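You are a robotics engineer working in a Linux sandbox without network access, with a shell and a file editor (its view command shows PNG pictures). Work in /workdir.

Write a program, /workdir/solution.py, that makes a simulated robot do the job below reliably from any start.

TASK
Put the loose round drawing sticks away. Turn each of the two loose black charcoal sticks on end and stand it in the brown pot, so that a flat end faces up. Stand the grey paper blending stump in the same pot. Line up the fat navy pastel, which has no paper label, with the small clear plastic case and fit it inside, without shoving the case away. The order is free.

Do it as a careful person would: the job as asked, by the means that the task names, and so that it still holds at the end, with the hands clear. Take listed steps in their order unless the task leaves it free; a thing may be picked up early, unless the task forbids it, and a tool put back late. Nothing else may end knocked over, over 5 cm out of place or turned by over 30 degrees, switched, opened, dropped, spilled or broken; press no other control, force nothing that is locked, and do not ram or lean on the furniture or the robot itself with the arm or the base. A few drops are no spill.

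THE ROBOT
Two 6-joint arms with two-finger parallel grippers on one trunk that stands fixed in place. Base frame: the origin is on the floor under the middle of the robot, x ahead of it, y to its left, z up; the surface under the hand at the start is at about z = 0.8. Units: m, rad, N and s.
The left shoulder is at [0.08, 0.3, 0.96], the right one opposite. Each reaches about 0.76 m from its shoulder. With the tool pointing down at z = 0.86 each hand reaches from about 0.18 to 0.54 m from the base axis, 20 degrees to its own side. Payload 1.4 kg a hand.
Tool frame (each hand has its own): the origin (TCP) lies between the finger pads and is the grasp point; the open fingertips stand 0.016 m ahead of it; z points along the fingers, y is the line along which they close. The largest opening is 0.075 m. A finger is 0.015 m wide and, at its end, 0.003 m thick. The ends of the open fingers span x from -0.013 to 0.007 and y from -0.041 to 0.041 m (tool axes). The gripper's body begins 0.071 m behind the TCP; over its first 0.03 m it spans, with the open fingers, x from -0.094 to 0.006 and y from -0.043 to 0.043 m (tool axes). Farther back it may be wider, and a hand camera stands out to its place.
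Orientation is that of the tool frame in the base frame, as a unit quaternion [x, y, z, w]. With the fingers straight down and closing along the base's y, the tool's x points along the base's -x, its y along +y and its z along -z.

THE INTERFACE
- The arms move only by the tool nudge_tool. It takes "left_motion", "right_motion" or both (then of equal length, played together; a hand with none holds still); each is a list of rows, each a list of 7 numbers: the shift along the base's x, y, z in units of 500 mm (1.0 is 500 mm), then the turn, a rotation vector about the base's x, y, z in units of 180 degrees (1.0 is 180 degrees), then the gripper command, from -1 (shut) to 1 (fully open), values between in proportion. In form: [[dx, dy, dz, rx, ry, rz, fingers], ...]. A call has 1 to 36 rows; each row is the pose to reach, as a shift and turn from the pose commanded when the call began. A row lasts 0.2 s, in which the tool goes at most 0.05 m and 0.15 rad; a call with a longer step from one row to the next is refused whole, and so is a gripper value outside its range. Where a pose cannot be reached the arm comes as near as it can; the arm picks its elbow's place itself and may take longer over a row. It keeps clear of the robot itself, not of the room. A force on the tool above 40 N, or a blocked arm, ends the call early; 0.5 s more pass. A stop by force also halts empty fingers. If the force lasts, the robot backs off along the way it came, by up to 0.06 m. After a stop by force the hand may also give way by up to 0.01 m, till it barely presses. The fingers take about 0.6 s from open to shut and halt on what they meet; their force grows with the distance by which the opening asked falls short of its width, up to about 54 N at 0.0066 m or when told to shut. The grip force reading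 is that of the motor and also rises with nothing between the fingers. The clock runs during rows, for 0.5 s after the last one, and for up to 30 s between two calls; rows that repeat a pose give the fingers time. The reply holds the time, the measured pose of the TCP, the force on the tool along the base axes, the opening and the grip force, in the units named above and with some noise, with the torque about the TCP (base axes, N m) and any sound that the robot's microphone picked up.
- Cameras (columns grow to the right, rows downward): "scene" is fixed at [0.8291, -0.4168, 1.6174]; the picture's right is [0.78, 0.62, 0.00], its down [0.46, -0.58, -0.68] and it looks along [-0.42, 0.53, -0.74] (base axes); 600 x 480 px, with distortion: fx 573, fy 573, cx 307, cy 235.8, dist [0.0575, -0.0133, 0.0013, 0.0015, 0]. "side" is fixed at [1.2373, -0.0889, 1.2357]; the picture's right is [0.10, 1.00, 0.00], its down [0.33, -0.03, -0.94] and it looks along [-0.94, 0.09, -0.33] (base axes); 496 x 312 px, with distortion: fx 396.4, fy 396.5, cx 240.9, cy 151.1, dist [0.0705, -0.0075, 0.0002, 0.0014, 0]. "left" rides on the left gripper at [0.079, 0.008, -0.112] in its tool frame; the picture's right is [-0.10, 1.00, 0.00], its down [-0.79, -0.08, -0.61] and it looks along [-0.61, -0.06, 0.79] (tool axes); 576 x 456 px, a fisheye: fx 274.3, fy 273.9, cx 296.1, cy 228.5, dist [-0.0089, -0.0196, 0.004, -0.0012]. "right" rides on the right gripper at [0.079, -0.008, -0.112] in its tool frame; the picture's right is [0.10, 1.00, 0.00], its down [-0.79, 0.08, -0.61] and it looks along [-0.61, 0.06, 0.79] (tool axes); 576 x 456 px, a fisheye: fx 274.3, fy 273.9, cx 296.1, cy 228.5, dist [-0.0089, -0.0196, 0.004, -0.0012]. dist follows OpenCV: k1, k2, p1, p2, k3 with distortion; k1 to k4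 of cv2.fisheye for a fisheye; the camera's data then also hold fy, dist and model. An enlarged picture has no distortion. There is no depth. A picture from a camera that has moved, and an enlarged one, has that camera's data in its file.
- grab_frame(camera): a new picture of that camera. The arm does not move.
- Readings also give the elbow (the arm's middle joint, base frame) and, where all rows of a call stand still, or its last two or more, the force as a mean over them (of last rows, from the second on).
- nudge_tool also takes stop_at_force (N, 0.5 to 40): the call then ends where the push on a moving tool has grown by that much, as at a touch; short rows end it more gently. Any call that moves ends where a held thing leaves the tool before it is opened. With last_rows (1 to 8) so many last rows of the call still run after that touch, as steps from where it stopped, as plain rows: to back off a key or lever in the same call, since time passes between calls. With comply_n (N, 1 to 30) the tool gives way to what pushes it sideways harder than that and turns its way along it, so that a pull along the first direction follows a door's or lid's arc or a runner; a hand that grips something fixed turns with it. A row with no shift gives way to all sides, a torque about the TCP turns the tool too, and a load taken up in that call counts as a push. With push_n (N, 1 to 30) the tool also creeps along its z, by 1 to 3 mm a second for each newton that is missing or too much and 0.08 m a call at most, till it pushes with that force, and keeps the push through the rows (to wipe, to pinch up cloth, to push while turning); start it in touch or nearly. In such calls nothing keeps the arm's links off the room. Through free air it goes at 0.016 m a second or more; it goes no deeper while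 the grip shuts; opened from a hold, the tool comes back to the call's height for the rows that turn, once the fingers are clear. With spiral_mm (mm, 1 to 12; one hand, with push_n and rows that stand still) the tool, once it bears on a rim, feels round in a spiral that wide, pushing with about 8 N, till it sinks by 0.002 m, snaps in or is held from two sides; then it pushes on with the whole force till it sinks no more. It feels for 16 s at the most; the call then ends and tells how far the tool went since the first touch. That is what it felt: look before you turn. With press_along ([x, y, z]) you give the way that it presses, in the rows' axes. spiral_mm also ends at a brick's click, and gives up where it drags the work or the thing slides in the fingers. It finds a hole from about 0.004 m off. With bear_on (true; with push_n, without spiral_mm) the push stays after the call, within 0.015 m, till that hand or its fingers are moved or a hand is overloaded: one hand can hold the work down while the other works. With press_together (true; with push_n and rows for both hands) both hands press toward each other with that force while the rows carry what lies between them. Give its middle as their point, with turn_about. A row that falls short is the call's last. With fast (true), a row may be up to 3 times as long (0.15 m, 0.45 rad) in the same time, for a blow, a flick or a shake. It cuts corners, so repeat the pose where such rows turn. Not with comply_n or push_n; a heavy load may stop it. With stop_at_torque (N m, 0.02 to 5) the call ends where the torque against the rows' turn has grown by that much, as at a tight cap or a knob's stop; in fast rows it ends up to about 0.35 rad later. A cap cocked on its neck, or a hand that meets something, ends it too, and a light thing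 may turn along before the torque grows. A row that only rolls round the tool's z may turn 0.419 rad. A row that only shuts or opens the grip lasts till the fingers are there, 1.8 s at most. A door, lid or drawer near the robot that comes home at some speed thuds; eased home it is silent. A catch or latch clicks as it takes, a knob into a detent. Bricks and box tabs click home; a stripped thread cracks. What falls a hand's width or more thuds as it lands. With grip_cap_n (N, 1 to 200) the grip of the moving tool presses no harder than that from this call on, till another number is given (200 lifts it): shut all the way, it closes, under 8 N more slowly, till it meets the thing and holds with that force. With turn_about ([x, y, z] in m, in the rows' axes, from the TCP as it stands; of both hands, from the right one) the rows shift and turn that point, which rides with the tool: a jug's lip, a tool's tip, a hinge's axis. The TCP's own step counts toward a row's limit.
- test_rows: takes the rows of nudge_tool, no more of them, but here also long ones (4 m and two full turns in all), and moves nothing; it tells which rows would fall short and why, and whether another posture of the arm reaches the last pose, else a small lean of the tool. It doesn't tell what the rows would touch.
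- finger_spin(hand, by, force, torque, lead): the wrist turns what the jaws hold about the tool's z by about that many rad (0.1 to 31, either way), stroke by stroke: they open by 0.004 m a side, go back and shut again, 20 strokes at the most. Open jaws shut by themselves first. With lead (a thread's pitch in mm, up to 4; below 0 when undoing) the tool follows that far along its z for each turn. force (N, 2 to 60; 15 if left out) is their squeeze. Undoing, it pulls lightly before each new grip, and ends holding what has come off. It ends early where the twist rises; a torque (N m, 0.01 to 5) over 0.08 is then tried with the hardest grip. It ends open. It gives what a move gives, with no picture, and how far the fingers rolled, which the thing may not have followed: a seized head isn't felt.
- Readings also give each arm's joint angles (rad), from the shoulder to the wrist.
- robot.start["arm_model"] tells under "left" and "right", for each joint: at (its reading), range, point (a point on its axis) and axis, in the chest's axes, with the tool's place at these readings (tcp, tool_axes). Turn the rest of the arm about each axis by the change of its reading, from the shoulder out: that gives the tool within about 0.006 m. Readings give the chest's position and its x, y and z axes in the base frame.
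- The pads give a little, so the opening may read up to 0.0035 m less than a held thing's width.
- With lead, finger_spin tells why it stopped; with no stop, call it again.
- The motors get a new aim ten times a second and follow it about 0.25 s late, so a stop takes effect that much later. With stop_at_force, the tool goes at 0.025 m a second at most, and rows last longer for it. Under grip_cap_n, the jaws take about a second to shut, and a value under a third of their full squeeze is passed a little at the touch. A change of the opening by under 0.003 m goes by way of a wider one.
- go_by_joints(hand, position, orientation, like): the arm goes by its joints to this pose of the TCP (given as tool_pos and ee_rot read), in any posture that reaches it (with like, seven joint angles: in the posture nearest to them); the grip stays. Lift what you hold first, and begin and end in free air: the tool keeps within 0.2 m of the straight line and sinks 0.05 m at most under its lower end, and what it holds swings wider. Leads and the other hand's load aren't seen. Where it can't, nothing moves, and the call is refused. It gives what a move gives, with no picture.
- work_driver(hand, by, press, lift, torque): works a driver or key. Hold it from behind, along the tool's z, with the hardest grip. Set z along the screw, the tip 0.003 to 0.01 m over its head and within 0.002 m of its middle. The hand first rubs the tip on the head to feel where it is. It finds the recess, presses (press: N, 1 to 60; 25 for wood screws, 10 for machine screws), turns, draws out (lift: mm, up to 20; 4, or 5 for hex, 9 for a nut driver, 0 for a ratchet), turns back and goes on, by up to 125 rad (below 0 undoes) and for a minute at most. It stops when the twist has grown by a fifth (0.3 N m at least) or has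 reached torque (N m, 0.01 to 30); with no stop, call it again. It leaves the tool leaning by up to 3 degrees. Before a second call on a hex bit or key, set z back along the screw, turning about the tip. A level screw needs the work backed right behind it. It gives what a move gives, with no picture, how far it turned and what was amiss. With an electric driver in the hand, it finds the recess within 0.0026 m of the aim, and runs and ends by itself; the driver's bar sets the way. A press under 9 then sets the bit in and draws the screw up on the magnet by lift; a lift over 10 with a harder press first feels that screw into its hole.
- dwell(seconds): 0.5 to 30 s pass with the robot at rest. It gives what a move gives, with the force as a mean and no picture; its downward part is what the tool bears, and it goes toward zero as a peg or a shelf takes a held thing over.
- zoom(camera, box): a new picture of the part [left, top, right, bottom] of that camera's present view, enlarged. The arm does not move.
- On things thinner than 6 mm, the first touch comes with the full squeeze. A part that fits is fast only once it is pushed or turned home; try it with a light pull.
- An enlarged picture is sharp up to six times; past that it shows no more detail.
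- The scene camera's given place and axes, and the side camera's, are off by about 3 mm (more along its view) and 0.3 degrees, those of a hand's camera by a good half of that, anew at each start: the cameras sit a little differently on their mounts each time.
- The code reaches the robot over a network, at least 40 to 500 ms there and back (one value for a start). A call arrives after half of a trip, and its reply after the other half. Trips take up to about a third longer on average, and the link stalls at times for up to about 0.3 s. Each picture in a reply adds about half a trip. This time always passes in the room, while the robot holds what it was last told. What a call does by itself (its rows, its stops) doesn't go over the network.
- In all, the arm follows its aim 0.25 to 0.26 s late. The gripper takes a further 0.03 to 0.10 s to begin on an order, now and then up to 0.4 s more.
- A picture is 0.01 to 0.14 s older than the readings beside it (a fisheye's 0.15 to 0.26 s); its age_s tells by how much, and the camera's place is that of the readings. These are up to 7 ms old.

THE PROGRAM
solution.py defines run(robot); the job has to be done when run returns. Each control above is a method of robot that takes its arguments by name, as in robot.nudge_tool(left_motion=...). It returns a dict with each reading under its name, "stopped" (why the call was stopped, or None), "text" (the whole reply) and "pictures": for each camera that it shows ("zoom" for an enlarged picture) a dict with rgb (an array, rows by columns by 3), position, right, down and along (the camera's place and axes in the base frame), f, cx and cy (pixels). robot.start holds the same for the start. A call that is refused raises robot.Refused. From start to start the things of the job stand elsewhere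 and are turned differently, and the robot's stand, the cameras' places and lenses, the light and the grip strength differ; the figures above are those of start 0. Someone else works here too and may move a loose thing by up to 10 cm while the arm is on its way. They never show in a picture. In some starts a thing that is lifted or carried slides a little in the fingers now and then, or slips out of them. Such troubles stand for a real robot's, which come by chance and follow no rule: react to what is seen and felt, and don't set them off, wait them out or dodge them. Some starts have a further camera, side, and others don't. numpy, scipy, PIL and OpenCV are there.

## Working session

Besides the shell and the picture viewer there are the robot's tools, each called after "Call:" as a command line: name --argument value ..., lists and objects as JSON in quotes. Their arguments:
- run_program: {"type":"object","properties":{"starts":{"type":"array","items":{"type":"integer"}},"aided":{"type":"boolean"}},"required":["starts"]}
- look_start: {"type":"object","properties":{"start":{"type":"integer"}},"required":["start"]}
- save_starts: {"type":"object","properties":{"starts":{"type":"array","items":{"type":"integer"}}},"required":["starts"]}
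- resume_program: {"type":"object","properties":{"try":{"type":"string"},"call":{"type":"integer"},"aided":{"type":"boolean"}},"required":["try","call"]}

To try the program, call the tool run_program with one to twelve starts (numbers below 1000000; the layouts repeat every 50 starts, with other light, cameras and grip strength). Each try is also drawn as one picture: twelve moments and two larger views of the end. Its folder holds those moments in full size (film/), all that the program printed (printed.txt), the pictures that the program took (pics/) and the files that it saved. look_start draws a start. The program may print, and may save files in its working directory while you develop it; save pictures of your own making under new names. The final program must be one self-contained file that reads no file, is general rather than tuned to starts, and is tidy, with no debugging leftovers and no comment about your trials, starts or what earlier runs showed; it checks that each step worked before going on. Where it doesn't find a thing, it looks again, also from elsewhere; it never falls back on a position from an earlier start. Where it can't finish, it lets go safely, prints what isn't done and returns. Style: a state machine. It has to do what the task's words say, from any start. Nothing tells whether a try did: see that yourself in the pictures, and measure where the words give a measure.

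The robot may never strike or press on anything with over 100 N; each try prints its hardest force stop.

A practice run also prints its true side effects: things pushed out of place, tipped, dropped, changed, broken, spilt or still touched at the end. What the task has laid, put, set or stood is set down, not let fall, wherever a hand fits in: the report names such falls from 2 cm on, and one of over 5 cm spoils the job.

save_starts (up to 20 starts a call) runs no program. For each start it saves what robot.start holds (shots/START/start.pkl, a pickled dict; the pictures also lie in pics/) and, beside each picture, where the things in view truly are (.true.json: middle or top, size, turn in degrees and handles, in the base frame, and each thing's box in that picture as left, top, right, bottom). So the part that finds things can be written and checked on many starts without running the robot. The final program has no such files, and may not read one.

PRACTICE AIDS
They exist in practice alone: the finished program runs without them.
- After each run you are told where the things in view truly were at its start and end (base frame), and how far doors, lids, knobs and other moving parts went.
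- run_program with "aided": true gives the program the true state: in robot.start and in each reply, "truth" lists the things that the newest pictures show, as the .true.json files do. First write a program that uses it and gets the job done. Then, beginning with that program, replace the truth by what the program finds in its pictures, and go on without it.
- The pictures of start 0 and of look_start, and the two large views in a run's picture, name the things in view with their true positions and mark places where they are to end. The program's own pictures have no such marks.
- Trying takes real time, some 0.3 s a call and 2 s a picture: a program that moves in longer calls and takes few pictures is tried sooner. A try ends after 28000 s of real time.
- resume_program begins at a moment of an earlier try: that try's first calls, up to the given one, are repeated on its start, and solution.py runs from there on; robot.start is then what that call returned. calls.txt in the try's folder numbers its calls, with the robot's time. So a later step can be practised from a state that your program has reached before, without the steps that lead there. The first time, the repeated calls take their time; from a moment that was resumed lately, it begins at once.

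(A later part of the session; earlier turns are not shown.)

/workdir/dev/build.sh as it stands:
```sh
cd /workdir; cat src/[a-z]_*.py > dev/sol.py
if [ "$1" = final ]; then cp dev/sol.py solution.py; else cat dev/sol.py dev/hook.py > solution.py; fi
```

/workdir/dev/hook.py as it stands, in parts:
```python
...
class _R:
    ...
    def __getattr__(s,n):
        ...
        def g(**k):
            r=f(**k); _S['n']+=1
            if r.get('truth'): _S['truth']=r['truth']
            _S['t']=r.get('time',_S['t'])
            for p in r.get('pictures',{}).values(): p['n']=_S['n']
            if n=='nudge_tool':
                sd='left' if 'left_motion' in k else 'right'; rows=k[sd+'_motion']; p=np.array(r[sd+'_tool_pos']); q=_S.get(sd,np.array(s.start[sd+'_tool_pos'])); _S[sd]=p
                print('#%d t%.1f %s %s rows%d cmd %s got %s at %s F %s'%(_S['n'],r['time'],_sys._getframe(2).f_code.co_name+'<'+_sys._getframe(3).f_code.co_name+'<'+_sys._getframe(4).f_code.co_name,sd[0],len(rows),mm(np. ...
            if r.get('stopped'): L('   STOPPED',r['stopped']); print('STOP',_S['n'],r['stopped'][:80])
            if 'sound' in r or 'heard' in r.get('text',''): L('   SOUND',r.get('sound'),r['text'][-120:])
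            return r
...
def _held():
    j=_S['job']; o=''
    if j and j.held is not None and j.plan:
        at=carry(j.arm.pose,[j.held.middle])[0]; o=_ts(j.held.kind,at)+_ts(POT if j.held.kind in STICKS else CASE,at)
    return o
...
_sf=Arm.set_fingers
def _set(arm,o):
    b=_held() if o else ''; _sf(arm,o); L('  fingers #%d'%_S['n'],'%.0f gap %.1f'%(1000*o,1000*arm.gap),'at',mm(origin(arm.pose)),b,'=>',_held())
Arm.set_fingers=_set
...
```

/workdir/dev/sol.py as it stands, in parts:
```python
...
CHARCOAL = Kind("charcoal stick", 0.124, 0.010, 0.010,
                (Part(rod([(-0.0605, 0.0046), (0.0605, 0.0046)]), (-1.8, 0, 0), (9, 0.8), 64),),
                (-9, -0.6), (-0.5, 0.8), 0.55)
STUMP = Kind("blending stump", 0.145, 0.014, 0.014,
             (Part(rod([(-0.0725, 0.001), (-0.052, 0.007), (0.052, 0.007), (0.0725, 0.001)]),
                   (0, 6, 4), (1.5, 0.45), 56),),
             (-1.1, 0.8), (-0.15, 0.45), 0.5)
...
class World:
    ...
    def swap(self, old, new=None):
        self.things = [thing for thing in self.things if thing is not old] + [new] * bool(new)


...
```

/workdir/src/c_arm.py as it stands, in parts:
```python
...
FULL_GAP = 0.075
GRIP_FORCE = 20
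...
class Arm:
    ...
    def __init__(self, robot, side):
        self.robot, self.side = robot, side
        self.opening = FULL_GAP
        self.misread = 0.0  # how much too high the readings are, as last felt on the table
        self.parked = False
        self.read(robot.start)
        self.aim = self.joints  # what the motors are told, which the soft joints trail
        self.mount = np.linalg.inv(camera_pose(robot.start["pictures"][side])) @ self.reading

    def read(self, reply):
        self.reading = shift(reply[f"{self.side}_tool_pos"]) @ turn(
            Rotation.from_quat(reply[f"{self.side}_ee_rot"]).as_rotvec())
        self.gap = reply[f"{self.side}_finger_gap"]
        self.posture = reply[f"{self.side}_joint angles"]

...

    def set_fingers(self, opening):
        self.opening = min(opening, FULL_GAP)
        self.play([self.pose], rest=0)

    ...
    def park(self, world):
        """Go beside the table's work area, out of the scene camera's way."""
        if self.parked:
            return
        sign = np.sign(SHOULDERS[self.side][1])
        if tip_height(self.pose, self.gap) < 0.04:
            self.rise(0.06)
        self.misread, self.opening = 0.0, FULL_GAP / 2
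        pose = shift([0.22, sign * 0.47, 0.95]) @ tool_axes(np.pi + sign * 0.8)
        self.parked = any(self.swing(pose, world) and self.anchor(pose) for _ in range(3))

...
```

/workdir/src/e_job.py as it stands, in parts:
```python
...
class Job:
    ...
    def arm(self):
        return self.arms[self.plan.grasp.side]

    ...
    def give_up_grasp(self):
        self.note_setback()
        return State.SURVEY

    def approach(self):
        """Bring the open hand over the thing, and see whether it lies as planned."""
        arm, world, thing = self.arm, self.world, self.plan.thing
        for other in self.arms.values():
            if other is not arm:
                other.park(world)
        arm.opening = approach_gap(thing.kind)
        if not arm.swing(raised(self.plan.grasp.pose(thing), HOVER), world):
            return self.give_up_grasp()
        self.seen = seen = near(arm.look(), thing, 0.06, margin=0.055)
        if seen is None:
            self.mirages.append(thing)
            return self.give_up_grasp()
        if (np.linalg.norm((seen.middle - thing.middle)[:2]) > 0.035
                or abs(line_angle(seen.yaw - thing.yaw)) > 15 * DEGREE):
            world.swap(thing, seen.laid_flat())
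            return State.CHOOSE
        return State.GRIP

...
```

Call:
resume_program --try "022_start129" --call 82 --aided true

```text
start 129: the program ran to its end; ended at 226 s after 6 calls; force stops 0; side effects: none; picture: runs/023_start129/film.png
truly, at the start (base frame, m): charcoal stick middle [0.551, 0.088, 0.805], turned 98.0 degrees; brush water pot middle [0.764, 0.001, 0.842], turned 32.0 degrees; charcoal stick middle [0.473, 0.17, 0.805], turned 116.0 degrees; paper blending stump middle [0.41, 0.11, 0.807], turned -90.0 degrees; fat pastel middle [0.359, 0.047, 0.811], turned -168.0 degrees; clear case top [0.527, -0.122, 0.804], turned -57.0 degrees; clear pastel case middle [0.527, -0.122, 0.813], turned -57.0 degrees; blue working pastel middle [0.644, 0.299, 0.812], turned -7.0 degrees; pastel dish middle [0.65, 0.28, 0.807], turned -94.0 degrees; green working pastel middle [0.644, 0.227, 0.812], turned -7.0 degrees; red working pastel middle [0.656, 0.335, 0.812], turned -1.0 degrees; yellow working pastel middle [0.656, 0.263, 0.812], turned -1.0 degrees; square pastel middle [0.61, -0.454, 0.815], turned -90.0 degrees; square pastel middle [0.63, -0.454, 0.815], turned -89.0 degrees; square pastel middle [0.61, -0.501, 0.815], turned -90.0 degrees; square pastel middle [0.65, -0.453, 0.815], turned -90.0 degrees
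truly, at the end (base frame, m): charcoal stick middle [0.777, 0.021, 0.865], turned 60.0 degrees; brush water pot middle [0.764, 0.001, 0.842], turned 32.0 degrees; charcoal stick middle [0.763, -0.02, 0.864], turned 96.0 degrees; paper blending stump middle [0.41, 0.121, 0.807], turned -88.0 degrees; fat pastel middle [0.359, 0.047, 0.811], turned -168.0 degrees; clear case top [0.527, -0.122, 0.804], turned -57.0 degrees; green working pastel middle [0.644, 0.227, 0.812], turned -7.0 degrees; yellow working pastel middle [0.656, 0.263, 0.812], turned -1.0 degrees; blue working pastel middle [0.644, 0.299, 0.812], turned -7.0 degrees; pastel dish middle [0.65, 0.28, 0.807], turned -94.0 degrees; red working pastel middle [0.656, 0.335, 0.812], turned -1.0 degrees; clear pastel case middle [0.527, -0.122, 0.813], turned -57.0 degrees; thick pastel middle [0.775, 0.27, 0.809], turned -70.0 degrees; square pastel middle [0.61, -0.454, 0.815], turned -90.0 degrees; square pastel middle [0.61, -0.501, 0.815], turned -90.0 degrees; square pastel middle [0.61, -0.548, 0.815], turned -89.0 degrees
start t190.2 gap13.3 F 16.3 [39.1 -6.4 23. ] None
still t197.0 gap13.3 F 16.4 [39.2 -5.8 22.4] None
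slow t203.8 gap13.3 F 16.4 [38.2 -4.2 26. ] None
slow t210.6 gap13.3 F 16.3 [37.6 -4.2 25.7] None
slow t217.3 gap13.3 F 16.3 [37.  -3.8 28.1] None
slow t224.1 gap13.3 F 16.5 [36.9 -4.3 28. ] None
shake t226.4 gap0.0 F 23.0 [ -7.4   5.7 126.3] stopped in row 8 (left hand): the held thing left the tool;
```

```bash
cd /workdir/runs && for r in 022_start146 022_start142 022_start141 022_start111 022_start129; do echo "== $r"; grep -A1 "fingers #[0-9]* 0 gap" $r/log.txt | cut -c1-70; grep "plan" $r/log.txt; done
```

```text
== 022_start146
  fingers #18 0 gap 9.0 at 437,4,817  => 
STAND #19 t=39
--
  fingers #49 0 gap 9.0 at 552,106,816  =>  T[ch 557,60,805 y-89 t173 
STAND #50 t=101
--
  fingers #81 0 gap 13.1 at 356,50,818  =>  T[ch 685,43,865 y98 t97 f8
STAND #82 t=164
--
  fingers #109 0 gap 51.0 at 379,-227,822  =>  T[bl 703,66,871 y-4 t69
ALIGN #110 t=219
  plan ch 470,43,805 y51 s0.93 left b22 r0 cost 0.0 
  plan ch 549,55,805 y90 s0.92 left b22 r0 cost 0.0 
  plan bl 349,93,807 y100 s0.92 left b18 r-6 cost 0.6 
  plan na 380,-235,812 y70 s0.81 right b0 r0 cost 0.0 
== 022_start142
  fingers #18 0 gap 9.2 at 412,1,817  => 
STAND #19 t=43
--
  fingers #49 0 gap 8.8 at 469,93,820  =>  T[ch 442,129,805 y130 t1 f8
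STAND #50 t=106
--
  fingers #79 0 gap 13.2 at 344,-36,818  =>  T[ch 682,93,864 y-74 t100
STAND #80 t=172
--
  fingers #110 0 gap 51.0 at 437,-188,823  =>  T[bl 671,94,874 y-80 t9
ALIGN #111 t=240
  plan ch 459,21,805 y18 s0.89 left b18 r-3 cost 1.3 
  plan ch 437,127,805 y129 s0.89 right b18 r-15 cost 2.7 
  plan bl 302,-27,807 y170 s0.81 right b14 r-3 cost 1.0 
  plan na 433,-194,812 y34 s0.83 right b0 r0 cost 0.0 
== 022_start141
  fingers #20 0 gap 9.0 at 398,-11,818  => 
STAND #21 t=46
--
  fingers #57 0 gap 9.0 at 435,117,818  =>  T[ch 486,92,805 y-22 t1 f8
STAND #58 t=134
--
  fingers #90 0 gap 13.3 at 358,168,816  =>  T[ch 610,-47,866 y-135 t1
STAND #91 t=210
--
  fingers #125 0 gap 51.1 at 311,-11,824  =>  T[bl 599,-75,874 y-36 t7
ALIGN #126 t=293
  plan ch 395,47,805 y91 s0.97 left b14 r-12 cost 2.2 
  plan ch 478,95,805 y158 s0.95 right b22 r6 cost 0.4 
  plan bl 317,205,807 y147 s0.89 left b18 r0 cost 0.2 
  plan na 311,-14,812 y134 s0.83 right b0 r0 cost 0.0 
== 022_start111
  fingers #16 0 gap 9.0 at 393,167,817  => 
STAND #17 t=34
--
  fingers #49 0 gap 9.0 at 500,56,816  =>  T[ch 522,100,805 y-124 t0 f
STAND #50 t=101
--
  fingers #83 0 gap 13.2 at 407,265,817  =>  T[ch 732,103,865 y-136 t7
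STAND #84 t=166
--
  fingers #119 0 gap 51.0 at 522,-1,820  =>  T[bl 740,93,871 y-154 t78
ALIGN #120 t=244
  plan ch 331,172,805 y171 s0.82 left b14 r0 cost 0.6 
  plan ch 505,105,805 y58 s0.91 left b22 r0 cost 0.0 
  plan bl 371,308,807 y120 s0.89 left b22 r0 cost 0.0 
  plan na 506,-5,812 y38 s0.95 left b-20 r0 cost 2.0 
== 022_start129
  fingers #16 0 gap 9.0 at 553,130,816  => 
STAND #17 t=37
--
  fingers #48 0 gap 9.0 at 490,134,820  =>  T[ch 476,172,805 y116 t108
STAND #49 t=114
--
  fingers #81 0 gap 13.3 at 416,153,816  =>  T[ch 763,-20,864 y96 t72 
STAND #82 t=190
--
  fingers #110 0 gap 50.8 at 358,51,822  =>  T[bl 542,182,807 y-55 t57
ALIGN #111 t=251
--
  fingers #177 0 gap 13.3 at 515,136,816  =>  T[na 523,-122,815 y124 t
STAND #178 t=395
  plan ch 551,80,805 y98 s0.93 left b14 r0 cost 1.6 
  plan ch 473,160,805 y116 s0.90 right b18 r-18 cost 4.8 
  plan bl 410,101,807 y91 s0.91 left b18 r0 cost 1.7 
  plan na 358,37,812 y12 s0.81 right b0 r0 cost 0.0 
  plan bl 542,173,807 y125 s0.86 left b0 r-12 cost 7.7 via bl 538,180,807 y-90 s0.00
  plan bl 496,86,807 y76 s0.83 left b18 r0 cost 1.7 
  plan bl 633,221,807 y129 s0.67 left b-15 r-18 cost 16.8 via bl 538,240,807 y105 s0.00
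  plan bl 607,244,807 y85 s0.59 left b14 r15 cost 7.4 
  plan bl 633,221,807 y128 s0.67 left b-15 r-18 cost 16.7 via bl 538,240,807 y105 s0.00
  plan bl 607,243,807 y85 s0.59 left b14 r-18 cost 7.8 
  plan bl 633,220,807 y129 s0.65 left b-15 r-18 cost 16.8 via bl 538,240,807 y105 s0.00
  plan bl 609,243,807 y85 s0.56 left b5 r-15 cost 9.0 via bl 538,240,807 y-75 s0.00
  plan bl 633,220,807 y129 s0.65 left b-15 r-18 cost 16.8 via bl 538,240,807 y105 s0.00
  plan bl 608,243,807 y85 s0.56 left b5 r12 cost 8.9 via bl 538,240,807 y-75 s0.00
  plan bl 634,221,807 y128 s0.65 left b-15 r-18 cost 16.7 via bl 538,240,807 y105 s0.00
  plan bl 636,241,807 y129 s0.64 left b-15 r-18 cost 17.9 via bl 538,240,807 y105 s0.00
  plan bl 651,221,807 y174 s0.62 left b-30 r0 cost 24.6 via bl 538,240,807 y105 s0.00
```

Call:
resume_program --try "022_start146" --call 82 --aided true

```text
start 146: the program ran to its end; ended at 176 s after 7 calls; force stops 0; side effects: stump is still touched; picture: runs/024_start146/film.png
truly, at the start (base frame, m): charcoal stick middle [0.55, 0.06, 0.805], turned -90.0 degrees; brush water pot middle [0.684, 0.066, 0.842], turned 119.0 degrees; charcoal stick middle [0.472, 0.048, 0.805], turned 51.0 degrees; paper blending stump middle [0.351, 0.097, 0.807], turned -80.0 degrees; fat pastel middle [0.383, -0.229, 0.811], turned 68.0 degrees; clear case top [0.487, -0.151, 0.804], turned 114.0 degrees; clear pastel case middle [0.487, -0.151, 0.813], turned 114.0 degrees; blue working pastel middle [0.644, 0.249, 0.812], turned -7.0 degrees; red working pastel middle [0.656, 0.285, 0.812], turned -1.0 degrees; pastel dish middle [0.65, 0.23, 0.807], turned -94.0 degrees; yellow working pastel middle [0.656, 0.213, 0.812], turned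 -1.0 degrees; green working pastel middle [0.644, 0.177, 0.812], turned -7.0 degrees; square pastel middle [0.61, -0.504, 0.815], turned -90.0 degrees; square pastel middle [0.63, -0.504, 0.815], turned -89.0 degrees; sanguine pastel pencil middle [0.69, 0.42, 0.804], turned -2.0 degrees; square pastel middle [0.65, -0.503, 0.815], turned -90.0 degrees
truly, at the end (base frame, m): charcoal stick middle [0.685, 0.043, 0.865], turned 98.0 degrees; brush water pot middle [0.684, 0.066, 0.842], turned 119.0 degrees; charcoal stick middle [0.696, 0.086, 0.865], turned -108.0 degrees; paper blending stump middle [0.346, 0.101, 0.91], turned -81.0 degrees; fat pastel middle [0.383, -0.229, 0.811], turned 68.0 degrees; clear case top [0.487, -0.151, 0.804], turned 114.0 degrees; clear pastel case middle [0.487, -0.151, 0.813], turned 114.0 degrees; green working pastel middle [0.644, 0.177, 0.812], turned -7.0 degrees; yellow working pastel middle [0.656, 0.213, 0.812], turned -1.0 degrees; pastel dish middle [0.65, 0.23, 0.807], turned -94.0 degrees; blue working pastel middle [0.644, 0.249, 0.812], turned -7.0 degrees; red working pastel middle [0.656, 0.285, 0.812], turned -1.0 degrees; square pastel middle [0.61, -0.504, 0.815], turned -90.0 degrees; square pastel middle [0.61, -0.551, 0.815], turned -90.0 degrees; square pastel middle [0.63, -0.504, 0.815], turned -89.0 degrees; square pastel middle [0.61, -0.598, 0.815], turned -89.0 degrees
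start t163.9 gap13.1 F 16.0 [40.9 -4.2 29.6] None
still t170.5 gap13.1 F 16.3 [40.4 -4.5 28.7] None
slow t172.1 gap13.1 F 16.0 [41.2 -4.7 29.7] None
slow t172.9 gap13.1 F 16.5 [40.8 -4.1 29.3] None
slow t173.7 gap13.1 F 16.3 [40.8 -5.5 29.4] None
slow t174.5 gap13.1 F 16.3 [40.8 -5.  29.4] None
shake t175.4 gap13.1 F 16.3 [40.5 -4.6 28.9] None
shake t176.3 gap13.1 F 16.3 [41.4 -4.3 28.8] None
```

Call:
resume_program --try "022_start111" --call 84 --aided true

```text
start 111: the program ran to its end; ended at 200 s after 7 calls; force stops 0; side effects: stump is still touched; picture: runs/025_start111/film.png
truly, at the start (base frame, m): charcoal stick middle [0.52, 0.101, 0.805], turned -122.0 degrees; brush water pot middle [0.723, 0.083, 0.842], turned 93.0 degrees; charcoal stick middle [0.348, 0.167, 0.805], turned 171.0 degrees; paper blending stump middle [0.386, 0.302, 0.807], turned 120.0 degrees; fat pastel middle [0.521, -0.01, 0.811], turned -140.0 degrees; clear case top [0.395, -0.138, 0.804], turned 59.0 degrees; clear pastel case middle [0.395, -0.138, 0.813], turned 59.0 degrees; square pastel middle [0.61, -0.404, 0.815], turned -90.0 degrees; green working pastel middle [0.644, 0.277, 0.812], turned -7.0 degrees; blue working pastel middle [0.644, 0.349, 0.812], turned -7.0 degrees; square pastel middle [0.63, -0.404, 0.815], turned -89.0 degrees; pastel dish middle [0.65, 0.33, 0.807], turned -94.0 degrees; yellow working pastel middle [0.656, 0.313, 0.812], turned -1.0 degrees; square pastel middle [0.61, -0.451, 0.815], turned -90.0 degrees; square pastel middle [0.65, -0.403, 0.815], turned -90.0 degrees; red working pastel middle [0.656, 0.385, 0.812], turned -1.0 degrees
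truly, at the end (base frame, m): charcoal stick middle [0.737, 0.074, 0.862], turned -11.0 degrees; brush water pot middle [0.723, 0.083, 0.842], turned 93.0 degrees; charcoal stick middle [0.732, 0.103, 0.865], turned -136.0 degrees; paper blending stump middle [0.386, 0.301, 0.922], turned 119.0 degrees; fat pastel middle [0.521, -0.01, 0.811], turned -140.0 degrees; clear case top [0.395, -0.138, 0.804], turned 59.0 degrees; green working pastel middle [0.644, 0.277, 0.812], turned -7.0 degrees; blue working pastel middle [0.644, 0.349, 0.812], turned -7.0 degrees; yellow working pastel middle [0.656, 0.313, 0.812], turned -1.0 degrees; pastel dish middle [0.65, 0.33, 0.807], turned -94.0 degrees; red working pastel middle [0.656, 0.385, 0.812], turned -1.0 degrees; thick pastel middle [0.775, 0.32, 0.809], turned -70.0 degrees; clear pastel case middle [0.395, -0.138, 0.813], turned 59.0 degrees; sanguine pastel pencil middle [0.69, 0.52, 0.804], turned -2.0 degrees; square pastel middle [0.61, -0.451, 0.815], turned -90.0 degrees; square pastel middle [0.61, -0.498, 0.815], turned -89.0 degrees
start t165.6 gap13.2 F 15.7 [32.6 -9.2 29.9] None
still t172.2 gap13.2 F 15.6 [33.1 -9.1 29.3] None
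slow t178.9 gap13.2 F 15.8 [33.6 -8.1 29.5] None
slow t185.5 gap13.2 F 16.3 [31.4 -8.7 32.2] None
slow t192.1 gap13.2 F 15.7 [31.1 -8.7 32.2] None
slow t198.8 gap13.2 F 15.5 [32.1 -7.8 31.9] None
shake t199.6 gap13.2 F 15.5 [30.5 -9.2 32.6] None
shake t200.4 gap13.2 F 16.2 [30.4 -8.4 32.1] None
```

```bash
cd /workdir && cat > solution.py <<'E'
import numpy as np
from scipy.spatial.transform import Rotation
def run(robot):
    def show(tag,r):
        t=[q for q in r.get('truth',[]) if q['name']=='paper blending stump']
        R=Rotation.from_quat(r['left_ee_rot']).as_matrix(); p=np.array(r['left_tool_pos'])
        print(tag,'t%.1f'%r['time'],'gap%.1f'%(1000*r['left_finger_gap']),'F',r['left_grasp_force'],np.round(1000*(np.array(t[0]['centre'])-p)@R,1) if t else '',' / '.join(x for x in r['text'].split('\n') if not x.startswith(('left_','right_','time','chest','truth')))[:160])
        return r['left_finger_gap']>0.005
    show('start',robot.start)
    def go(rows,**k): return robot.nudge_tool(left_motion=[[x/0.5,0,z/0.5,0,0,0,-1] for x,z in rows],**k)
    show('out',go([(0.01*i,0) for i in range(1,8)]))
    for i in range(4):
        if not show('shake',go([(0,0.05),(0,0.05),(0,0),(0,0)]*4,fast=True)): return
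    for i in range(3):
        if not show('side',go([(0.1,0),(0.1,0),(0,0),(0,0)]*4,fast=True)): return
E
```

```text
(no output)
```

Call:
resume_program --try "022_start146" --call 82 --aided true

```text
start 146: the program ran to its end; ended at 172 s after 8 calls; force stops 0; side effects: stump is still touched; picture: runs/026_start146/film.png
truly, at the start (base frame, m): charcoal stick middle [0.55, 0.06, 0.805], turned -90.0 degrees; brush water pot middle [0.684, 0.066, 0.842], turned 119.0 degrees; charcoal stick middle [0.472, 0.048, 0.805], turned 51.0 degrees; paper blending stump middle [0.351, 0.097, 0.807], turned -80.0 degrees; fat pastel middle [0.383, -0.229, 0.811], turned 68.0 degrees; clear case top [0.487, -0.151, 0.804], turned 114.0 degrees; clear pastel case middle [0.487, -0.151, 0.813], turned 114.0 degrees; blue working pastel middle [0.644, 0.249, 0.812], turned -7.0 degrees; red working pastel middle [0.656, 0.285, 0.812], turned -1.0 degrees; pastel dish middle [0.65, 0.23, 0.807], turned -94.0 degrees; yellow working pastel middle [0.656, 0.213, 0.812], turned -1.0 degrees; green working pastel middle [0.644, 0.177, 0.812], turned -7.0 degrees; square pastel middle [0.61, -0.504, 0.815], turned -90.0 degrees; square pastel middle [0.63, -0.504, 0.815], turned -89.0 degrees; sanguine pastel pencil middle [0.69, 0.42, 0.804], turned -2.0 degrees; square pastel middle [0.65, -0.503, 0.815], turned -90.0 degrees
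truly, at the end (base frame, m): charcoal stick middle [0.685, 0.043, 0.865], turned 98.0 degrees; brush water pot middle [0.684, 0.066, 0.842], turned 119.0 degrees; charcoal stick middle [0.696, 0.086, 0.865], turned -108.0 degrees; paper blending stump middle [0.41, 0.101, 0.876], turned -81.0 degrees; fat pastel middle [0.383, -0.229, 0.811], turned 68.0 degrees; clear case top [0.487, -0.151, 0.804], turned 114.0 degrees; clear pastel case middle [0.487, -0.151, 0.813], turned 114.0 degrees; green working pastel middle [0.644, 0.177, 0.812], turned -7.0 degrees; yellow working pastel middle [0.656, 0.213, 0.812], turned -1.0 degrees; pastel dish middle [0.65, 0.23, 0.807], turned -94.0 degrees; blue working pastel middle [0.644, 0.249, 0.812], turned -7.0 degrees; red working pastel middle [0.656, 0.285, 0.812], turned -1.0 degrees; thick pastel middle [0.775, 0.22, 0.809], turned -70.0 degrees; square pastel middle [0.61, -0.504, 0.815], turned -90.0 degrees; square pastel middle [0.61, -0.551, 0.815], turned -90.0 degrees; square pastel middle [0.63, -0.504, 0.815], turned -89.0 degrees
start t163.9 gap13.1 F 16.0 [40.9 -4.2 29.6] left joints allow a turn about the tool's z of: [1.396, -2.618]
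out t165.7 gap13.1 F 16.1 [40.6 -4.7 28.3] left hand out of reach, approached as far as the arm can: row 6 (row 6: joint 4 at its end (1 is at the shoulder); short by 0.007 m and 0.0 rad) / left joints a
shake t166.5 gap13.1 F 16.0 [40.3 -5.2 28.8] left hand out of reach, approached as far as the arm can: row 1 (row 1: joint 4 at its end (1 is at the shoulder); short by 0.04 m and 0.0 rad) / left joints al
shake t167.3 gap13.1 F 16.5 [39.9 -4.9 29.5] left hand out of reach, approached as far as the arm can: row 1 (row 1: joint 4 at its end (1 is at the shoulder); short by 0.046 m and 0.0 rad) / left joints a
shake t168.3 gap13.1 F 16.3 [40.6 -5.2 28.7] left hand out of reach, approached as far as the arm can: row 1 (row 1: joint 4 at its end (1 is at the shoulder); short by 0.047 m and 0.0 rad) / left joints a
shake t169.1 gap13.1 F 16.3 [40.6 -5.4 29.2] left hand out of reach, approached as far as the arm can: row 1 (row 1: joint 4 at its end (1 is at the shoulder); short by 0.047 m and 0.0 rad) / left joints a
side t169.9 gap13.1 F 16.3 [40.7 -5.1 29. ] left hand out of reach, approached as far as the arm can: row 1 (row 1: joint 4 at its end (1 is at the shoulder); short by 0.096 m and 0.0 rad) / left joints a
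side t170.7 gap13.1 F 16.3 [40.3 -5.1 28.1] left hand out of reach, approached as far as the arm can: row 1 (row 1: joint 4 at its end (1 is at the shoulder); short by 0.094 m and 0.0 rad) / left joints a
side t171.5 gap13.1 F 16.5 [39.9 -4.9 28.5] left hand out of reach, approached as far as the arm can: row 1 (row 1: joint 4 at its end (1 is at the shoulder); short by 0.097 m and 0.0 rad) / left joints a
```

```bash
cd /workdir && sed -i "s/    show('out',go(\[(0.01\*i,0) for i in range(1,8)\]))//; s/(0,0.05),(0,0.05)/(0,0.045),(0,0.045)/; s/(0.1,0),(0.1,0)/(-0.08,0),(-0.08,0)/; s/\[:160\]/[:60]/" solution.py && tail -8 solution.py
```

```text
        return r['left_finger_gap']>0.005
    show('start',robot.start)
    def go(rows,**k): return robot.nudge_tool(left_motion=[[x/0.5,0,z/0.5,0,0,0,-1] for x,z in rows],**k)

    for i in range(4):
        if not show('shake',go([(0,0.045),(0,0.045),(0,0),(0,0)]*4,fast=True)): return
    for i in range(3):
        if not show('side',go([(-0.08,0),(-0.08,0),(0,0),(0,0)]*4,fast=True)): return
```

Call:
resume_program --try "022_start111" --call 84 --aided true

```text
start 111: the program ran to its end; ended at 173 s after 2 calls; force stops 0; side effects: none; picture: runs/027_start111/film.png
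truly, at the start (base frame, m): charcoal stick middle [0.52, 0.101, 0.805], turned -122.0 degrees; brush water pot middle [0.723, 0.083, 0.842], turned 93.0 degrees; charcoal stick middle [0.348, 0.167, 0.805], turned 171.0 degrees; paper blending stump middle [0.386, 0.302, 0.807], turned 120.0 degrees; fat pastel middle [0.521, -0.01, 0.811], turned -140.0 degrees; clear case top [0.395, -0.138, 0.804], turned 59.0 degrees; clear pastel case middle [0.395, -0.138, 0.813], turned 59.0 degrees; square pastel middle [0.61, -0.404, 0.815], turned -90.0 degrees; green working pastel middle [0.644, 0.277, 0.812], turned -7.0 degrees; blue working pastel middle [0.644, 0.349, 0.812], turned -7.0 degrees; square pastel middle [0.63, -0.404, 0.815], turned -89.0 degrees; pastel dish middle [0.65, 0.33, 0.807], turned -94.0 degrees; yellow working pastel middle [0.656, 0.313, 0.812], turned -1.0 degrees; square pastel middle [0.61, -0.451, 0.815], turned -90.0 degrees; square pastel middle [0.65, -0.403, 0.815], turned -90.0 degrees; red working pastel middle [0.656, 0.385, 0.812], turned -1.0 degrees
truly, at the end (base frame, m): charcoal stick middle [0.737, 0.074, 0.862], turned -11.0 degrees; brush water pot middle [0.723, 0.083, 0.842], turned 93.0 degrees; charcoal stick middle [0.732, 0.103, 0.865], turned -136.0 degrees; paper blending stump middle [0.391, 0.301, 0.807], turned 119.0 degrees; fat pastel middle [0.521, -0.01, 0.811], turned -140.0 degrees; clear case top [0.395, -0.138, 0.804], turned 59.0 degrees; green working pastel middle [0.644, 0.277, 0.812], turned -7.0 degrees; blue working pastel middle [0.644, 0.349, 0.812], turned -7.0 degrees; yellow working pastel middle [0.656, 0.313, 0.812], turned -1.0 degrees; pastel dish middle [0.65, 0.33, 0.807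], turned -94.0 degrees; red working pastel middle [0.656, 0.385, 0.812], turned -1.0 degrees; thick pastel middle [0.775, 0.32, 0.809], turned -70.0 degrees; sanguine pastel pencil middle [0.69, 0.52, 0.804], turned -2.0 degrees; clear pastel case middle [0.395, -0.138, 0.813], turned 59.0 degrees; indigo pastel pencil middle [0.69, 0.555, 0.804], turned 2.0 degrees; square pastel middle [0.61, -0.451, 0.815], turned -90.0 degrees
start t165.6 gap13.2 F 15.7 [32.6 -9.2 29.9] left joints allow a turn about the tool's z of: [1.222, -2.9
shake t170.0 gap13.2 F 15.9 [34.  -8.4 29.1] left joints allow a turn about the tool's z of: [1.222, -2.9
shake t172.5 gap0.0 F 26.1 [ 7.3 -5.4 89.3] left joints allow a turn about the tool's z of: [1.222, -2.9
```

```bash
cd /workdir && cat > solution.py <<'E'
import numpy as np
from scipy.spatial.transform import Rotation
def run(robot):
    name='paper blending stump' if robot.start['left_finger_gap']>0.011 else 'charcoal stick'
    def show(tag,r):
        R=Rotation.from_quat(r['left_ee_rot']).as_matrix(); p=np.array(r['left_tool_pos'])
        t=sorted([q for q in r.get('truth',[]) if q['name']==name],key=lambda q:np.linalg.norm(q['centre']-p))
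        print(tag,'t%.1f'%r['time'],'gap%.1f'%(1000*r['left_finger_gap']),'F',r['left_grasp_force'],np.round(1000*(np.array(t[0]['centre'])-p)@R,1) if t else '','short' if 'out of reach' in r['text'] else '',r['stopped'] and r['stopped'][:20])
        return r['left_finger_gap']>0.005
    show('start',robot.start)
    def go(rows,**k): return robot.nudge_tool(left_motion=[[x/0.5,0,z/0.5,0,0,0,-1] for x,z in rows],**k)
    if name[0]=='p': show('hard',go([(0,0)]*5,grip_cap_n=200))
    for i in range(10):
        if not show('shake',go([(0,0.045),(0,0.045),(0,0),(0,0)]*4,fast=True)): return
E
```

```text
(no output)
```

Call:
resume_program --try "022_start111" --call 84 --aided true

```text
start 111: the program ran to its end; ended at 206 s after 11 calls; force stops 0; side effects: stump is still touched; picture: runs/028_start111/film.png
truly, at the start (base frame, m): charcoal stick middle [0.52, 0.101, 0.805], turned -122.0 degrees; brush water pot middle [0.723, 0.083, 0.842], turned 93.0 degrees; charcoal stick middle [0.348, 0.167, 0.805], turned 171.0 degrees; paper blending stump middle [0.386, 0.302, 0.807], turned 120.0 degrees; fat pastel middle [0.521, -0.01, 0.811], turned -140.0 degrees; clear case top [0.395, -0.138, 0.804], turned 59.0 degrees; clear pastel case middle [0.395, -0.138, 0.813], turned 59.0 degrees; square pastel middle [0.61, -0.404, 0.815], turned -90.0 degrees; green working pastel middle [0.644, 0.277, 0.812], turned -7.0 degrees; blue working pastel middle [0.644, 0.349, 0.812], turned -7.0 degrees; square pastel middle [0.63, -0.404, 0.815], turned -89.0 degrees; pastel dish middle [0.65, 0.33, 0.807], turned -94.0 degrees; yellow working pastel middle [0.656, 0.313, 0.812], turned -1.0 degrees; square pastel middle [0.61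, -0.451, 0.815], turned -90.0 degrees; square pastel middle [0.65, -0.403, 0.815], turned -90.0 degrees; red working pastel middle [0.656, 0.385, 0.812], turned -1.0 degrees
truly, at the end (base frame, m): charcoal stick middle [0.737, 0.074, 0.862], turned -11.0 degrees; brush water pot middle [0.723, 0.083, 0.842], turned 93.0 degrees; charcoal stick middle [0.732, 0.103, 0.865], turned -136.0 degrees; paper blending stump middle [0.388, 0.301, 0.862], turned 119.0 degrees; fat pastel middle [0.521, -0.01, 0.811], turned -140.0 degrees; clear case top [0.395, -0.138, 0.804], turned 59.0 degrees; green working pastel middle [0.644, 0.277, 0.812], turned -7.0 degrees; blue working pastel middle [0.644, 0.349, 0.812], turned -7.0 degrees; yellow working pastel middle [0.656, 0.313, 0.812], turned -1.0 degrees; pastel dish middle [0.65, 0.33, 0.807], turned -94.0 degrees; red working pastel middle [0.656, 0.385, 0.812], turned -1.0 degrees; thick pastel middle [0.775, 0.32, 0.809], turned -70.0 degrees; sanguine pastel pencil middle [0.69, 0.52, 0.804], turned -2.0 degrees; clear pastel case middle [0.395, -0.138, 0.813], turned 59.0 degrees; indigo pastel pencil middle [0.69, 0.555, 0.804], turned 2.0 degrees; square pastel middle [0.61, -0.451, 0.815], turned -90.0 degrees
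start t165.6 gap13.2 F 15.7 [32.6 -9.2 29.9]  None
hard t167.2 gap12.6 F 52.7 [32.6 -8.4 29.1]  None
shake t171.1 gap12.6 F 52.9 [33.2 -8.2 30.1]  None
shake t174.9 gap12.6 F 53.0 [32.8 -8.1 29.6]  None
shake t178.7 gap12.6 F 52.9 [33.1 -7.7 29.7]  None
shake t182.6 gap12.6 F 52.6 [33.2 -8.5 28.9]  None
shake t186.4 gap12.6 F 53.2 [33.6 -7.9 29. ]  None
shake t190.2 gap12.6 F 53.0 [32.6 -8.4 28.7]  None
shake t194.0 gap12.6 F 52.7 [33.8 -8.  29.4]  None
shake t197.8 gap12.6 F 53.4 [32.9 -7.9 29.2]  None
shake t201.7 gap12.6 F 53.0 [33.  -7.9 29.2]  None
shake t205.6 gap12.6 F 53.4 [33.3 -8.2 29.4]  None
```

Call:
resume_program --try "022_start111" --call 50 --aided true

```text
start 111: the program ran to its end; ended at 111 s after 10 calls; force stops 0; side effects: charcoal is still touched; picture: runs/029_start111/film.png
truly, at the start (base frame, m): charcoal stick middle [0.52, 0.101, 0.805], turned -122.0 degrees; brush water pot middle [0.723, 0.083, 0.842], turned 93.0 degrees; charcoal stick middle [0.348, 0.167, 0.805], turned 171.0 degrees; paper blending stump middle [0.386, 0.302, 0.807], turned 120.0 degrees; fat pastel middle [0.521, -0.01, 0.811], turned -140.0 degrees; clear case top [0.395, -0.138, 0.804], turned 59.0 degrees; clear pastel case middle [0.395, -0.138, 0.813], turned 59.0 degrees; square pastel middle [0.61, -0.404, 0.815], turned -90.0 degrees; green working pastel middle [0.644, 0.277, 0.812], turned -7.0 degrees; blue working pastel middle [0.644, 0.349, 0.812], turned -7.0 degrees; square pastel middle [0.63, -0.404, 0.815], turned -89.0 degrees; pastel dish middle [0.65, 0.33, 0.807], turned -94.0 degrees; yellow working pastel middle [0.656, 0.313, 0.812], turned -1.0 degrees; square pastel middle [0.61, -0.451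, 0.815], turned -90.0 degrees; square pastel middle [0.65, -0.403, 0.815], turned -90.0 degrees; red working pastel middle [0.656, 0.385, 0.812], turned -1.0 degrees
truly, at the end (base frame, m): charcoal stick middle [0.517, 0.108, 0.931], turned -124.0 degrees; brush water pot middle [0.723, 0.083, 0.842], turned 93.0 degrees; charcoal stick middle [0.732, 0.103, 0.865], turned -136.0 degrees; paper blending stump middle [0.386, 0.302, 0.807], turned 120.0 degrees; fat pastel middle [0.521, -0.01, 0.811], turned -140.0 degrees; clear case top [0.395, -0.138, 0.804], turned 59.0 degrees; clear pastel case middle [0.395, -0.138, 0.813], turned 59.0 degrees; green working pastel middle [0.644, 0.277, 0.812], turned -7.0 degrees; yellow working pastel middle [0.656, 0.313, 0.812], turned -1.0 degrees; pastel dish middle [0.65, 0.33, 0.807], turned -94.0 degrees; blue working pastel middle [0.644, 0.349, 0.812], turned -7.0 degrees; red working pastel middle [0.656, 0.385, 0.812], turned -1.0 degrees; big box lid middle [0.744, -0.207, 0.823], turned -90.0 degrees; thick pastel middle [0.775, 0.32, 0.809], turned -70.0 degrees; square pastel middle [0.61, -0.451, 0.815], turned -90.0 degrees; square pastel middle [0.61, -0.498, 0.815], turned -89.0 degrees
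start t100.8 gap9.0 F 18.0 [ 36.6 -10.   34.6]  None
shake t103.2 gap9.0 F 18.2 [38.1 -6.1 29.2] short None
shake t104.0 gap9.0 F 18.0 [ 36.8 -10.7  35. ] short None
shake t104.9 gap9.0 F 18.6 [ 36.1 -10.4  34.2] short None
shake t105.7 gap9.0 F 18.1 [ 37.3 -10.5  34.4] short None
shake t106.5 gap9.0 F 17.8 [ 36.5 -10.2  34.1] short None
shake t107.4 gap9.0 F 18.3 [36.4 -9.5 34.1] short None
shake t108.2 gap9.0 F 17.4 [ 36.7 -10.5  34. ] short None
shake t109.0 gap9.0 F 18.1 [37.  -9.9 33.6] short None
shake t109.8 gap9.0 F 18.0 [36.4 -9.6 33.4] short None
shake t110.7 gap9.0 F 18.8 [36.8 -9.6 33.6] short None
```

```bash
cd /workdir && sed -i "s/    if name\[0\]=='p': show('hard'/    show('hard'/; s/(0,0.045),(0,0.045)/(-0.05,0.02),(-0.05,0.02)/; s/range(10)/range(4)/" solution.py && grep -n "GRIP_FORCE\|set_fingers(0)" src/*.py dev/hook.py
```

```text
src/c_arm.py:11:GRIP_FORCE = 20
src/c_arm.py:168:                                              grip_cap_n=GRIP_FORCE)
src/e_job.py:335:        arm.set_fingers(0)
```

Call:
resume_program --try "022_start111" --call 50 --aided true

```text
start 111: the program ran to its end; ended at 118 s after 5 calls; force stops 0; side effects: charcoal broken; bit~0/0 is still touched; picture: runs/030_start111/film.png
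truly, at the start (base frame, m): charcoal stick middle [0.52, 0.101, 0.805], turned -122.0 degrees; brush water pot middle [0.723, 0.083, 0.842], turned 93.0 degrees; charcoal stick middle [0.348, 0.167, 0.805], turned 171.0 degrees; paper blending stump middle [0.386, 0.302, 0.807], turned 120.0 degrees; fat pastel middle [0.521, -0.01, 0.811], turned -140.0 degrees; clear case top [0.395, -0.138, 0.804], turned 59.0 degrees; clear pastel case middle [0.395, -0.138, 0.813], turned 59.0 degrees; square pastel middle [0.61, -0.404, 0.815], turned -90.0 degrees; green working pastel middle [0.644, 0.277, 0.812], turned -7.0 degrees; blue working pastel middle [0.644, 0.349, 0.812], turned -7.0 degrees; square pastel middle [0.63, -0.404, 0.815], turned -89.0 degrees; pastel dish middle [0.65, 0.33, 0.807], turned -94.0 degrees; yellow working pastel middle [0.656, 0.313, 0.812], turned -1.0 degrees; square pastel middle [0.61, -0.451, 0.815], turned -90.0 degrees; square pastel middle [0.65, -0.403, 0.815], turned -90.0 degrees; red working pastel middle [0.656, 0.385, 0.812], turned -1.0 degrees
truly, at the end (base frame, m): charcoal stick middle [7.85, -187.5, -59.995], turned -123.0 degrees; brush water pot middle [0.723, 0.083, 0.842], turned 93.0 degrees; charcoal stick middle [0.732, 0.103, 0.865], turned -136.0 degrees; paper blending stump middle [0.386, 0.302, 0.807], turned 120.0 degrees; fat pastel middle [0.521, -0.01, 0.811], turned -140.0 degrees; clear case top [0.395, -0.138, 0.804], turned 59.0 degrees; clear pastel case middle [0.395, -0.138, 0.813], turned 59.0 degrees; green working pastel middle [0.644, 0.277, 0.812], turned -7.0 degrees; yellow working pastel middle [0.656, 0.313, 0.812], turned -1.0 degrees; pastel dish middle [0.65, 0.33, 0.807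], turned -94.0 degrees; blue working pastel middle [0.644, 0.349, 0.812], turned -7.0 degrees; big box lid middle [0.744, -0.207, 0.823], turned -90.0 degrees; red working pastel middle [0.656, 0.385, 0.812], turned -1.0 degrees; thick pastel middle [0.775, 0.32, 0.809], turned -70.0 degrees; square pastel middle [0.61, -0.451, 0.815], turned -90.0 degrees; square pastel middle [0.61, -0.498, 0.815], turned -89.0 degrees
start t100.8 gap9.0 F 18.0 [ 36.6 -10.   34.6]  None
hard t102.4 gap7.3 F 48.2 [165.  155.1  62.4]  None
shake t106.2 gap7.3 F 48.4 [157.5 150.   85.9]  None
shake t110.0 gap7.3 F 48.0 [159.  151.5  85.7]  None
shake t113.8 gap7.3 F 48.5 [160.5 156.1  76.5]  None
shake t117.7 gap7.3 F 48.9 [158.8 149.8  82.2]  None
```

```bash
cd /workdir && cat > solution.py <<'E'
def run(robot):
    for cap in range(22,50,2):
        r=robot.nudge_tool(left_motion=[[0,0,0,0,0,0,-1]]*5,grip_cap_n=cap)
        print(cap,'gap%.1f'%(1000*r['left_finger_gap']),'F',r['left_grasp_force'],'heard' in r['text'],end=' | ')
E
```

```text
(no output)
```

Call:
resume_program --try "022_start111" --call 50

```text
start 111: the program ran to its end; ended at 124 s after 14 calls; force stops 0; side effects: charcoal broken; bit~0/0 is still touched; picture: runs/031_start111/film.png
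truly, at the start (base frame, m): charcoal stick middle [0.52, 0.101, 0.805], turned -122.0 degrees; brush water pot middle [0.723, 0.083, 0.842], turned 93.0 degrees; charcoal stick middle [0.348, 0.167, 0.805], turned 171.0 degrees; paper blending stump middle [0.386, 0.302, 0.807], turned 120.0 degrees; fat pastel middle [0.521, -0.01, 0.811], turned -140.0 degrees; clear case top [0.395, -0.138, 0.804], turned 59.0 degrees; clear pastel case middle [0.395, -0.138, 0.813], turned 59.0 degrees; square pastel middle [0.61, -0.404, 0.815], turned -90.0 degrees; green working pastel middle [0.644, 0.277, 0.812], turned -7.0 degrees; blue working pastel middle [0.644, 0.349, 0.812], turned -7.0 degrees; square pastel middle [0.63, -0.404, 0.815], turned -89.0 degrees; pastel dish middle [0.65, 0.33, 0.807], turned -94.0 degrees; yellow working pastel middle [0.656, 0.313, 0.812], turned -1.0 degrees; square pastel middle [0.61, -0.451, 0.815], turned -90.0 degrees; square pastel middle [0.65, -0.403, 0.815], turned -90.0 degrees; red working pastel middle [0.656, 0.385, 0.812], turned -1.0 degrees
truly, at the end (base frame, m): charcoal stick middle [7.85, -187.5, -59.995], turned -123.0 degrees; brush water pot middle [0.723, 0.083, 0.842], turned 93.0 degrees; charcoal stick middle [0.732, 0.103, 0.865], turned -136.0 degrees; paper blending stump middle [0.386, 0.302, 0.807], turned 120.0 degrees; fat pastel middle [0.521, -0.01, 0.811], turned -140.0 degrees; clear case top [0.395, -0.138, 0.804], turned 59.0 degrees; clear pastel case middle [0.395, -0.138, 0.813], turned 59.0 degrees; green working pastel middle [0.644, 0.277, 0.812], turned -7.0 degrees; yellow working pastel middle [0.656, 0.313, 0.812], turned -1.0 degrees; pastel dish middle [0.65, 0.33, 0.807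], turned -94.0 degrees; blue working pastel middle [0.644, 0.349, 0.812], turned -7.0 degrees; red working pastel middle [0.656, 0.385, 0.812], turned -1.0 degrees; big box lid middle [0.744, -0.207, 0.823], turned -90.0 degrees; thick pastel middle [0.775, 0.32, 0.809], turned -70.0 degrees; square pastel middle [0.61, -0.451, 0.815], turned -90.0 degrees; square pastel middle [0.61, -0.498, 0.815], turned -89.0 degrees
22 gap8.8 F 35.1 False | 24 gap8.8 F 35.4 False | 26 gap8.8 F 35.8 False | 28 gap8.8 F 35.9 False | 30 gap8.8 F 35.1 False | 32 gap8.8 F 35.1 False | 34 gap8.8 F 35.6 False | 36 gap8.8 F 35.1 False | 38 gap8.8 F 35.1 False | 40 gap6.1 F 50.7 True | 42 gap6.1 F 49.8 False | 44 gap6.1 F 50.3 False | 46 gap6.1 F 50.1 False | 48 gap6.1 F 50.2 False |
```

```bash
cd /workdir && python3 - <<'E'
p='src/c_arm.py'; s=open(p).read()
s=s.replace("GRIP_FORCE = 20\n","GENTLE_GRIP, FIRM_GRIP = 20, 40  # charcoal and pastel are brittle, paper is tough and slippery\n")
s=s.replace("        self.opening = FULL_GAP\n        self.misread","        self.opening, self.squeeze = FULL_GAP, GENTLE_GRIP\n        self.misread")
s=s.replace("grip_cap_n=GRIP_FORCE","grip_cap_n=self.squeeze")
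s=s.replace("""    def set_fingers(self, opening):
        self.opening = min(opening, FULL_GAP)
""","""    def set_fingers(self, opening, squeeze=GENTLE_GRIP):
        self.opening, self.squeeze = min(opening, FULL_GAP), squeeze
""")
s=s.replace("        self.misread, self.opening = 0.0, FULL_GAP / 2\n","        self.misread, self.opening, self.squeeze = 0.0, FULL_GAP / 2, GENTLE_GRIP\n")
open(p,'w').write(s)
p='src/e_job.py'; s=open(p).read()
s=s.replace("""            return self.give_up_grasp()
        self.world.swap(thing)
""","""            return self.give_up_grasp()
        if thing.kind is STUMP and arm.gap > CHARCOAL.width + 0.001:
            arm.set_fingers(0, FIRM_GRIP)
        self.world.swap(thing)
""")
open(p,'w').write(s)
p='dev/hook.py'; s=open(p).read()
s=s.replace("def _set(arm,o):\n    b=_held() if o else ''; _sf(arm,o);","def _set(arm,o,*a):\n    b=_held() if o else ''; _sf(arm,o,*a);")
s=s.replace("'el%.2f'%r[sd+'_joint angles'][3],","'el%.2f'%r[sd+'_joint angles'][3],'G%.0f'%r[sd+'_grasp_force'],")
open(p,'w').write(s)
E
sh dev/build.sh; grep -n "squeeze" solution.py; tail -32 dev/hook.py | cut -c1-200
```

```text
593:        self.opening, self.squeeze = FULL_GAP, GENTLE_GRIP
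635:                                              grip_cap_n=self.squeeze)
664:    def set_fingers(self, opening, squeeze=GENTLE_GRIP):
665:        self.opening, self.squeeze = min(opening, FULL_GAP), squeeze
731:        self.misread, self.opening, self.squeeze = 0.0, FULL_GAP / 2, GENTLE_GRIP
def _g(arm,*p,**k):
    r=_go(arm,*p,**k)
    if _sys._getframe(1).f_code.co_name not in ('settle','touch_table','rise','lower') or _sys._getframe(2).f_code.co_name in('stand','insert') and _sys._getframe(1).f_code.co_name=='rise': L('  go #%
    return r
Arm.go=_g
_wrap(Job,'spot',lambda r,j,scene,kind,*a:L('  spot',kind.name[:2],' | '.join(TH(t) for t in r)))
_wrap(Job,'enlarge',lambda r,j,scene,p:_ev('zoom',r,[],at=p.mean(0)))
_wrap(Job,'grab',lambda r,j,c:_ev(c,r,[]))
def _a(r,j):
    if r is None: return
    p=_true(PASTEL,j.seen.middle); c=_true(CASE,j.seen.middle); o=''
    if p and c:
        y=np.radians(c['yaw']); y+=np.pi*(np.cos(y-j.seen.yaw)<0)
        o='true '+mm((np.array(p['centre'])-c['centre']-UP*0.002)@turn(y*UP)[:3,:3])+' ct%s'%c.get('tilt')
    L('  GAUGE',mm1(r),o)
_wrap(Job,'gauge',_a)
def _st(name):
    f=getattr(Job,name)
    def g(j):
        _S['job']=j; L('%s #%d t=%.0f'%(name.upper(),_S['n'],_S['t'])); _S.setdefault('seq',[]).append(name[:2]); r=f(j)
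        if name=='choose' and r is State.APPROACH:
            p=j.plan; g=p.grasp; L('  plan',TH(p.thing),g.side,'b%.0f r%.0f cost %.1f'%(g.lean/DEGREE,g.roll/DEGREE,p.cost),'via '+TH(p.stopover) if p.stopover else '')
        if name=='survey': L('  edge %.3f'%j.world.edge,'stood',len(j.stood),'boxed',j.boxed,'things',len(j.world.things))
        return r
    setattr(Job,name,g)
for _n in ('survey','choose','approach','grip','stand','align','insert','relocate','lay','finish'): _st(_n)
_run=run
def run(robot):
    try: _run(_R(robot))
    except Exception: L(_tb.format_exc()); print(_tb.format_exc()[-600:])
    finally:
        print(' '.join(s for s in _S.get('seq',[]) if s not in('su','ch','fi')),'t=%.0f'%_S['t']); _pk.dump(_EV,open('ev.pkl','wb'))
```

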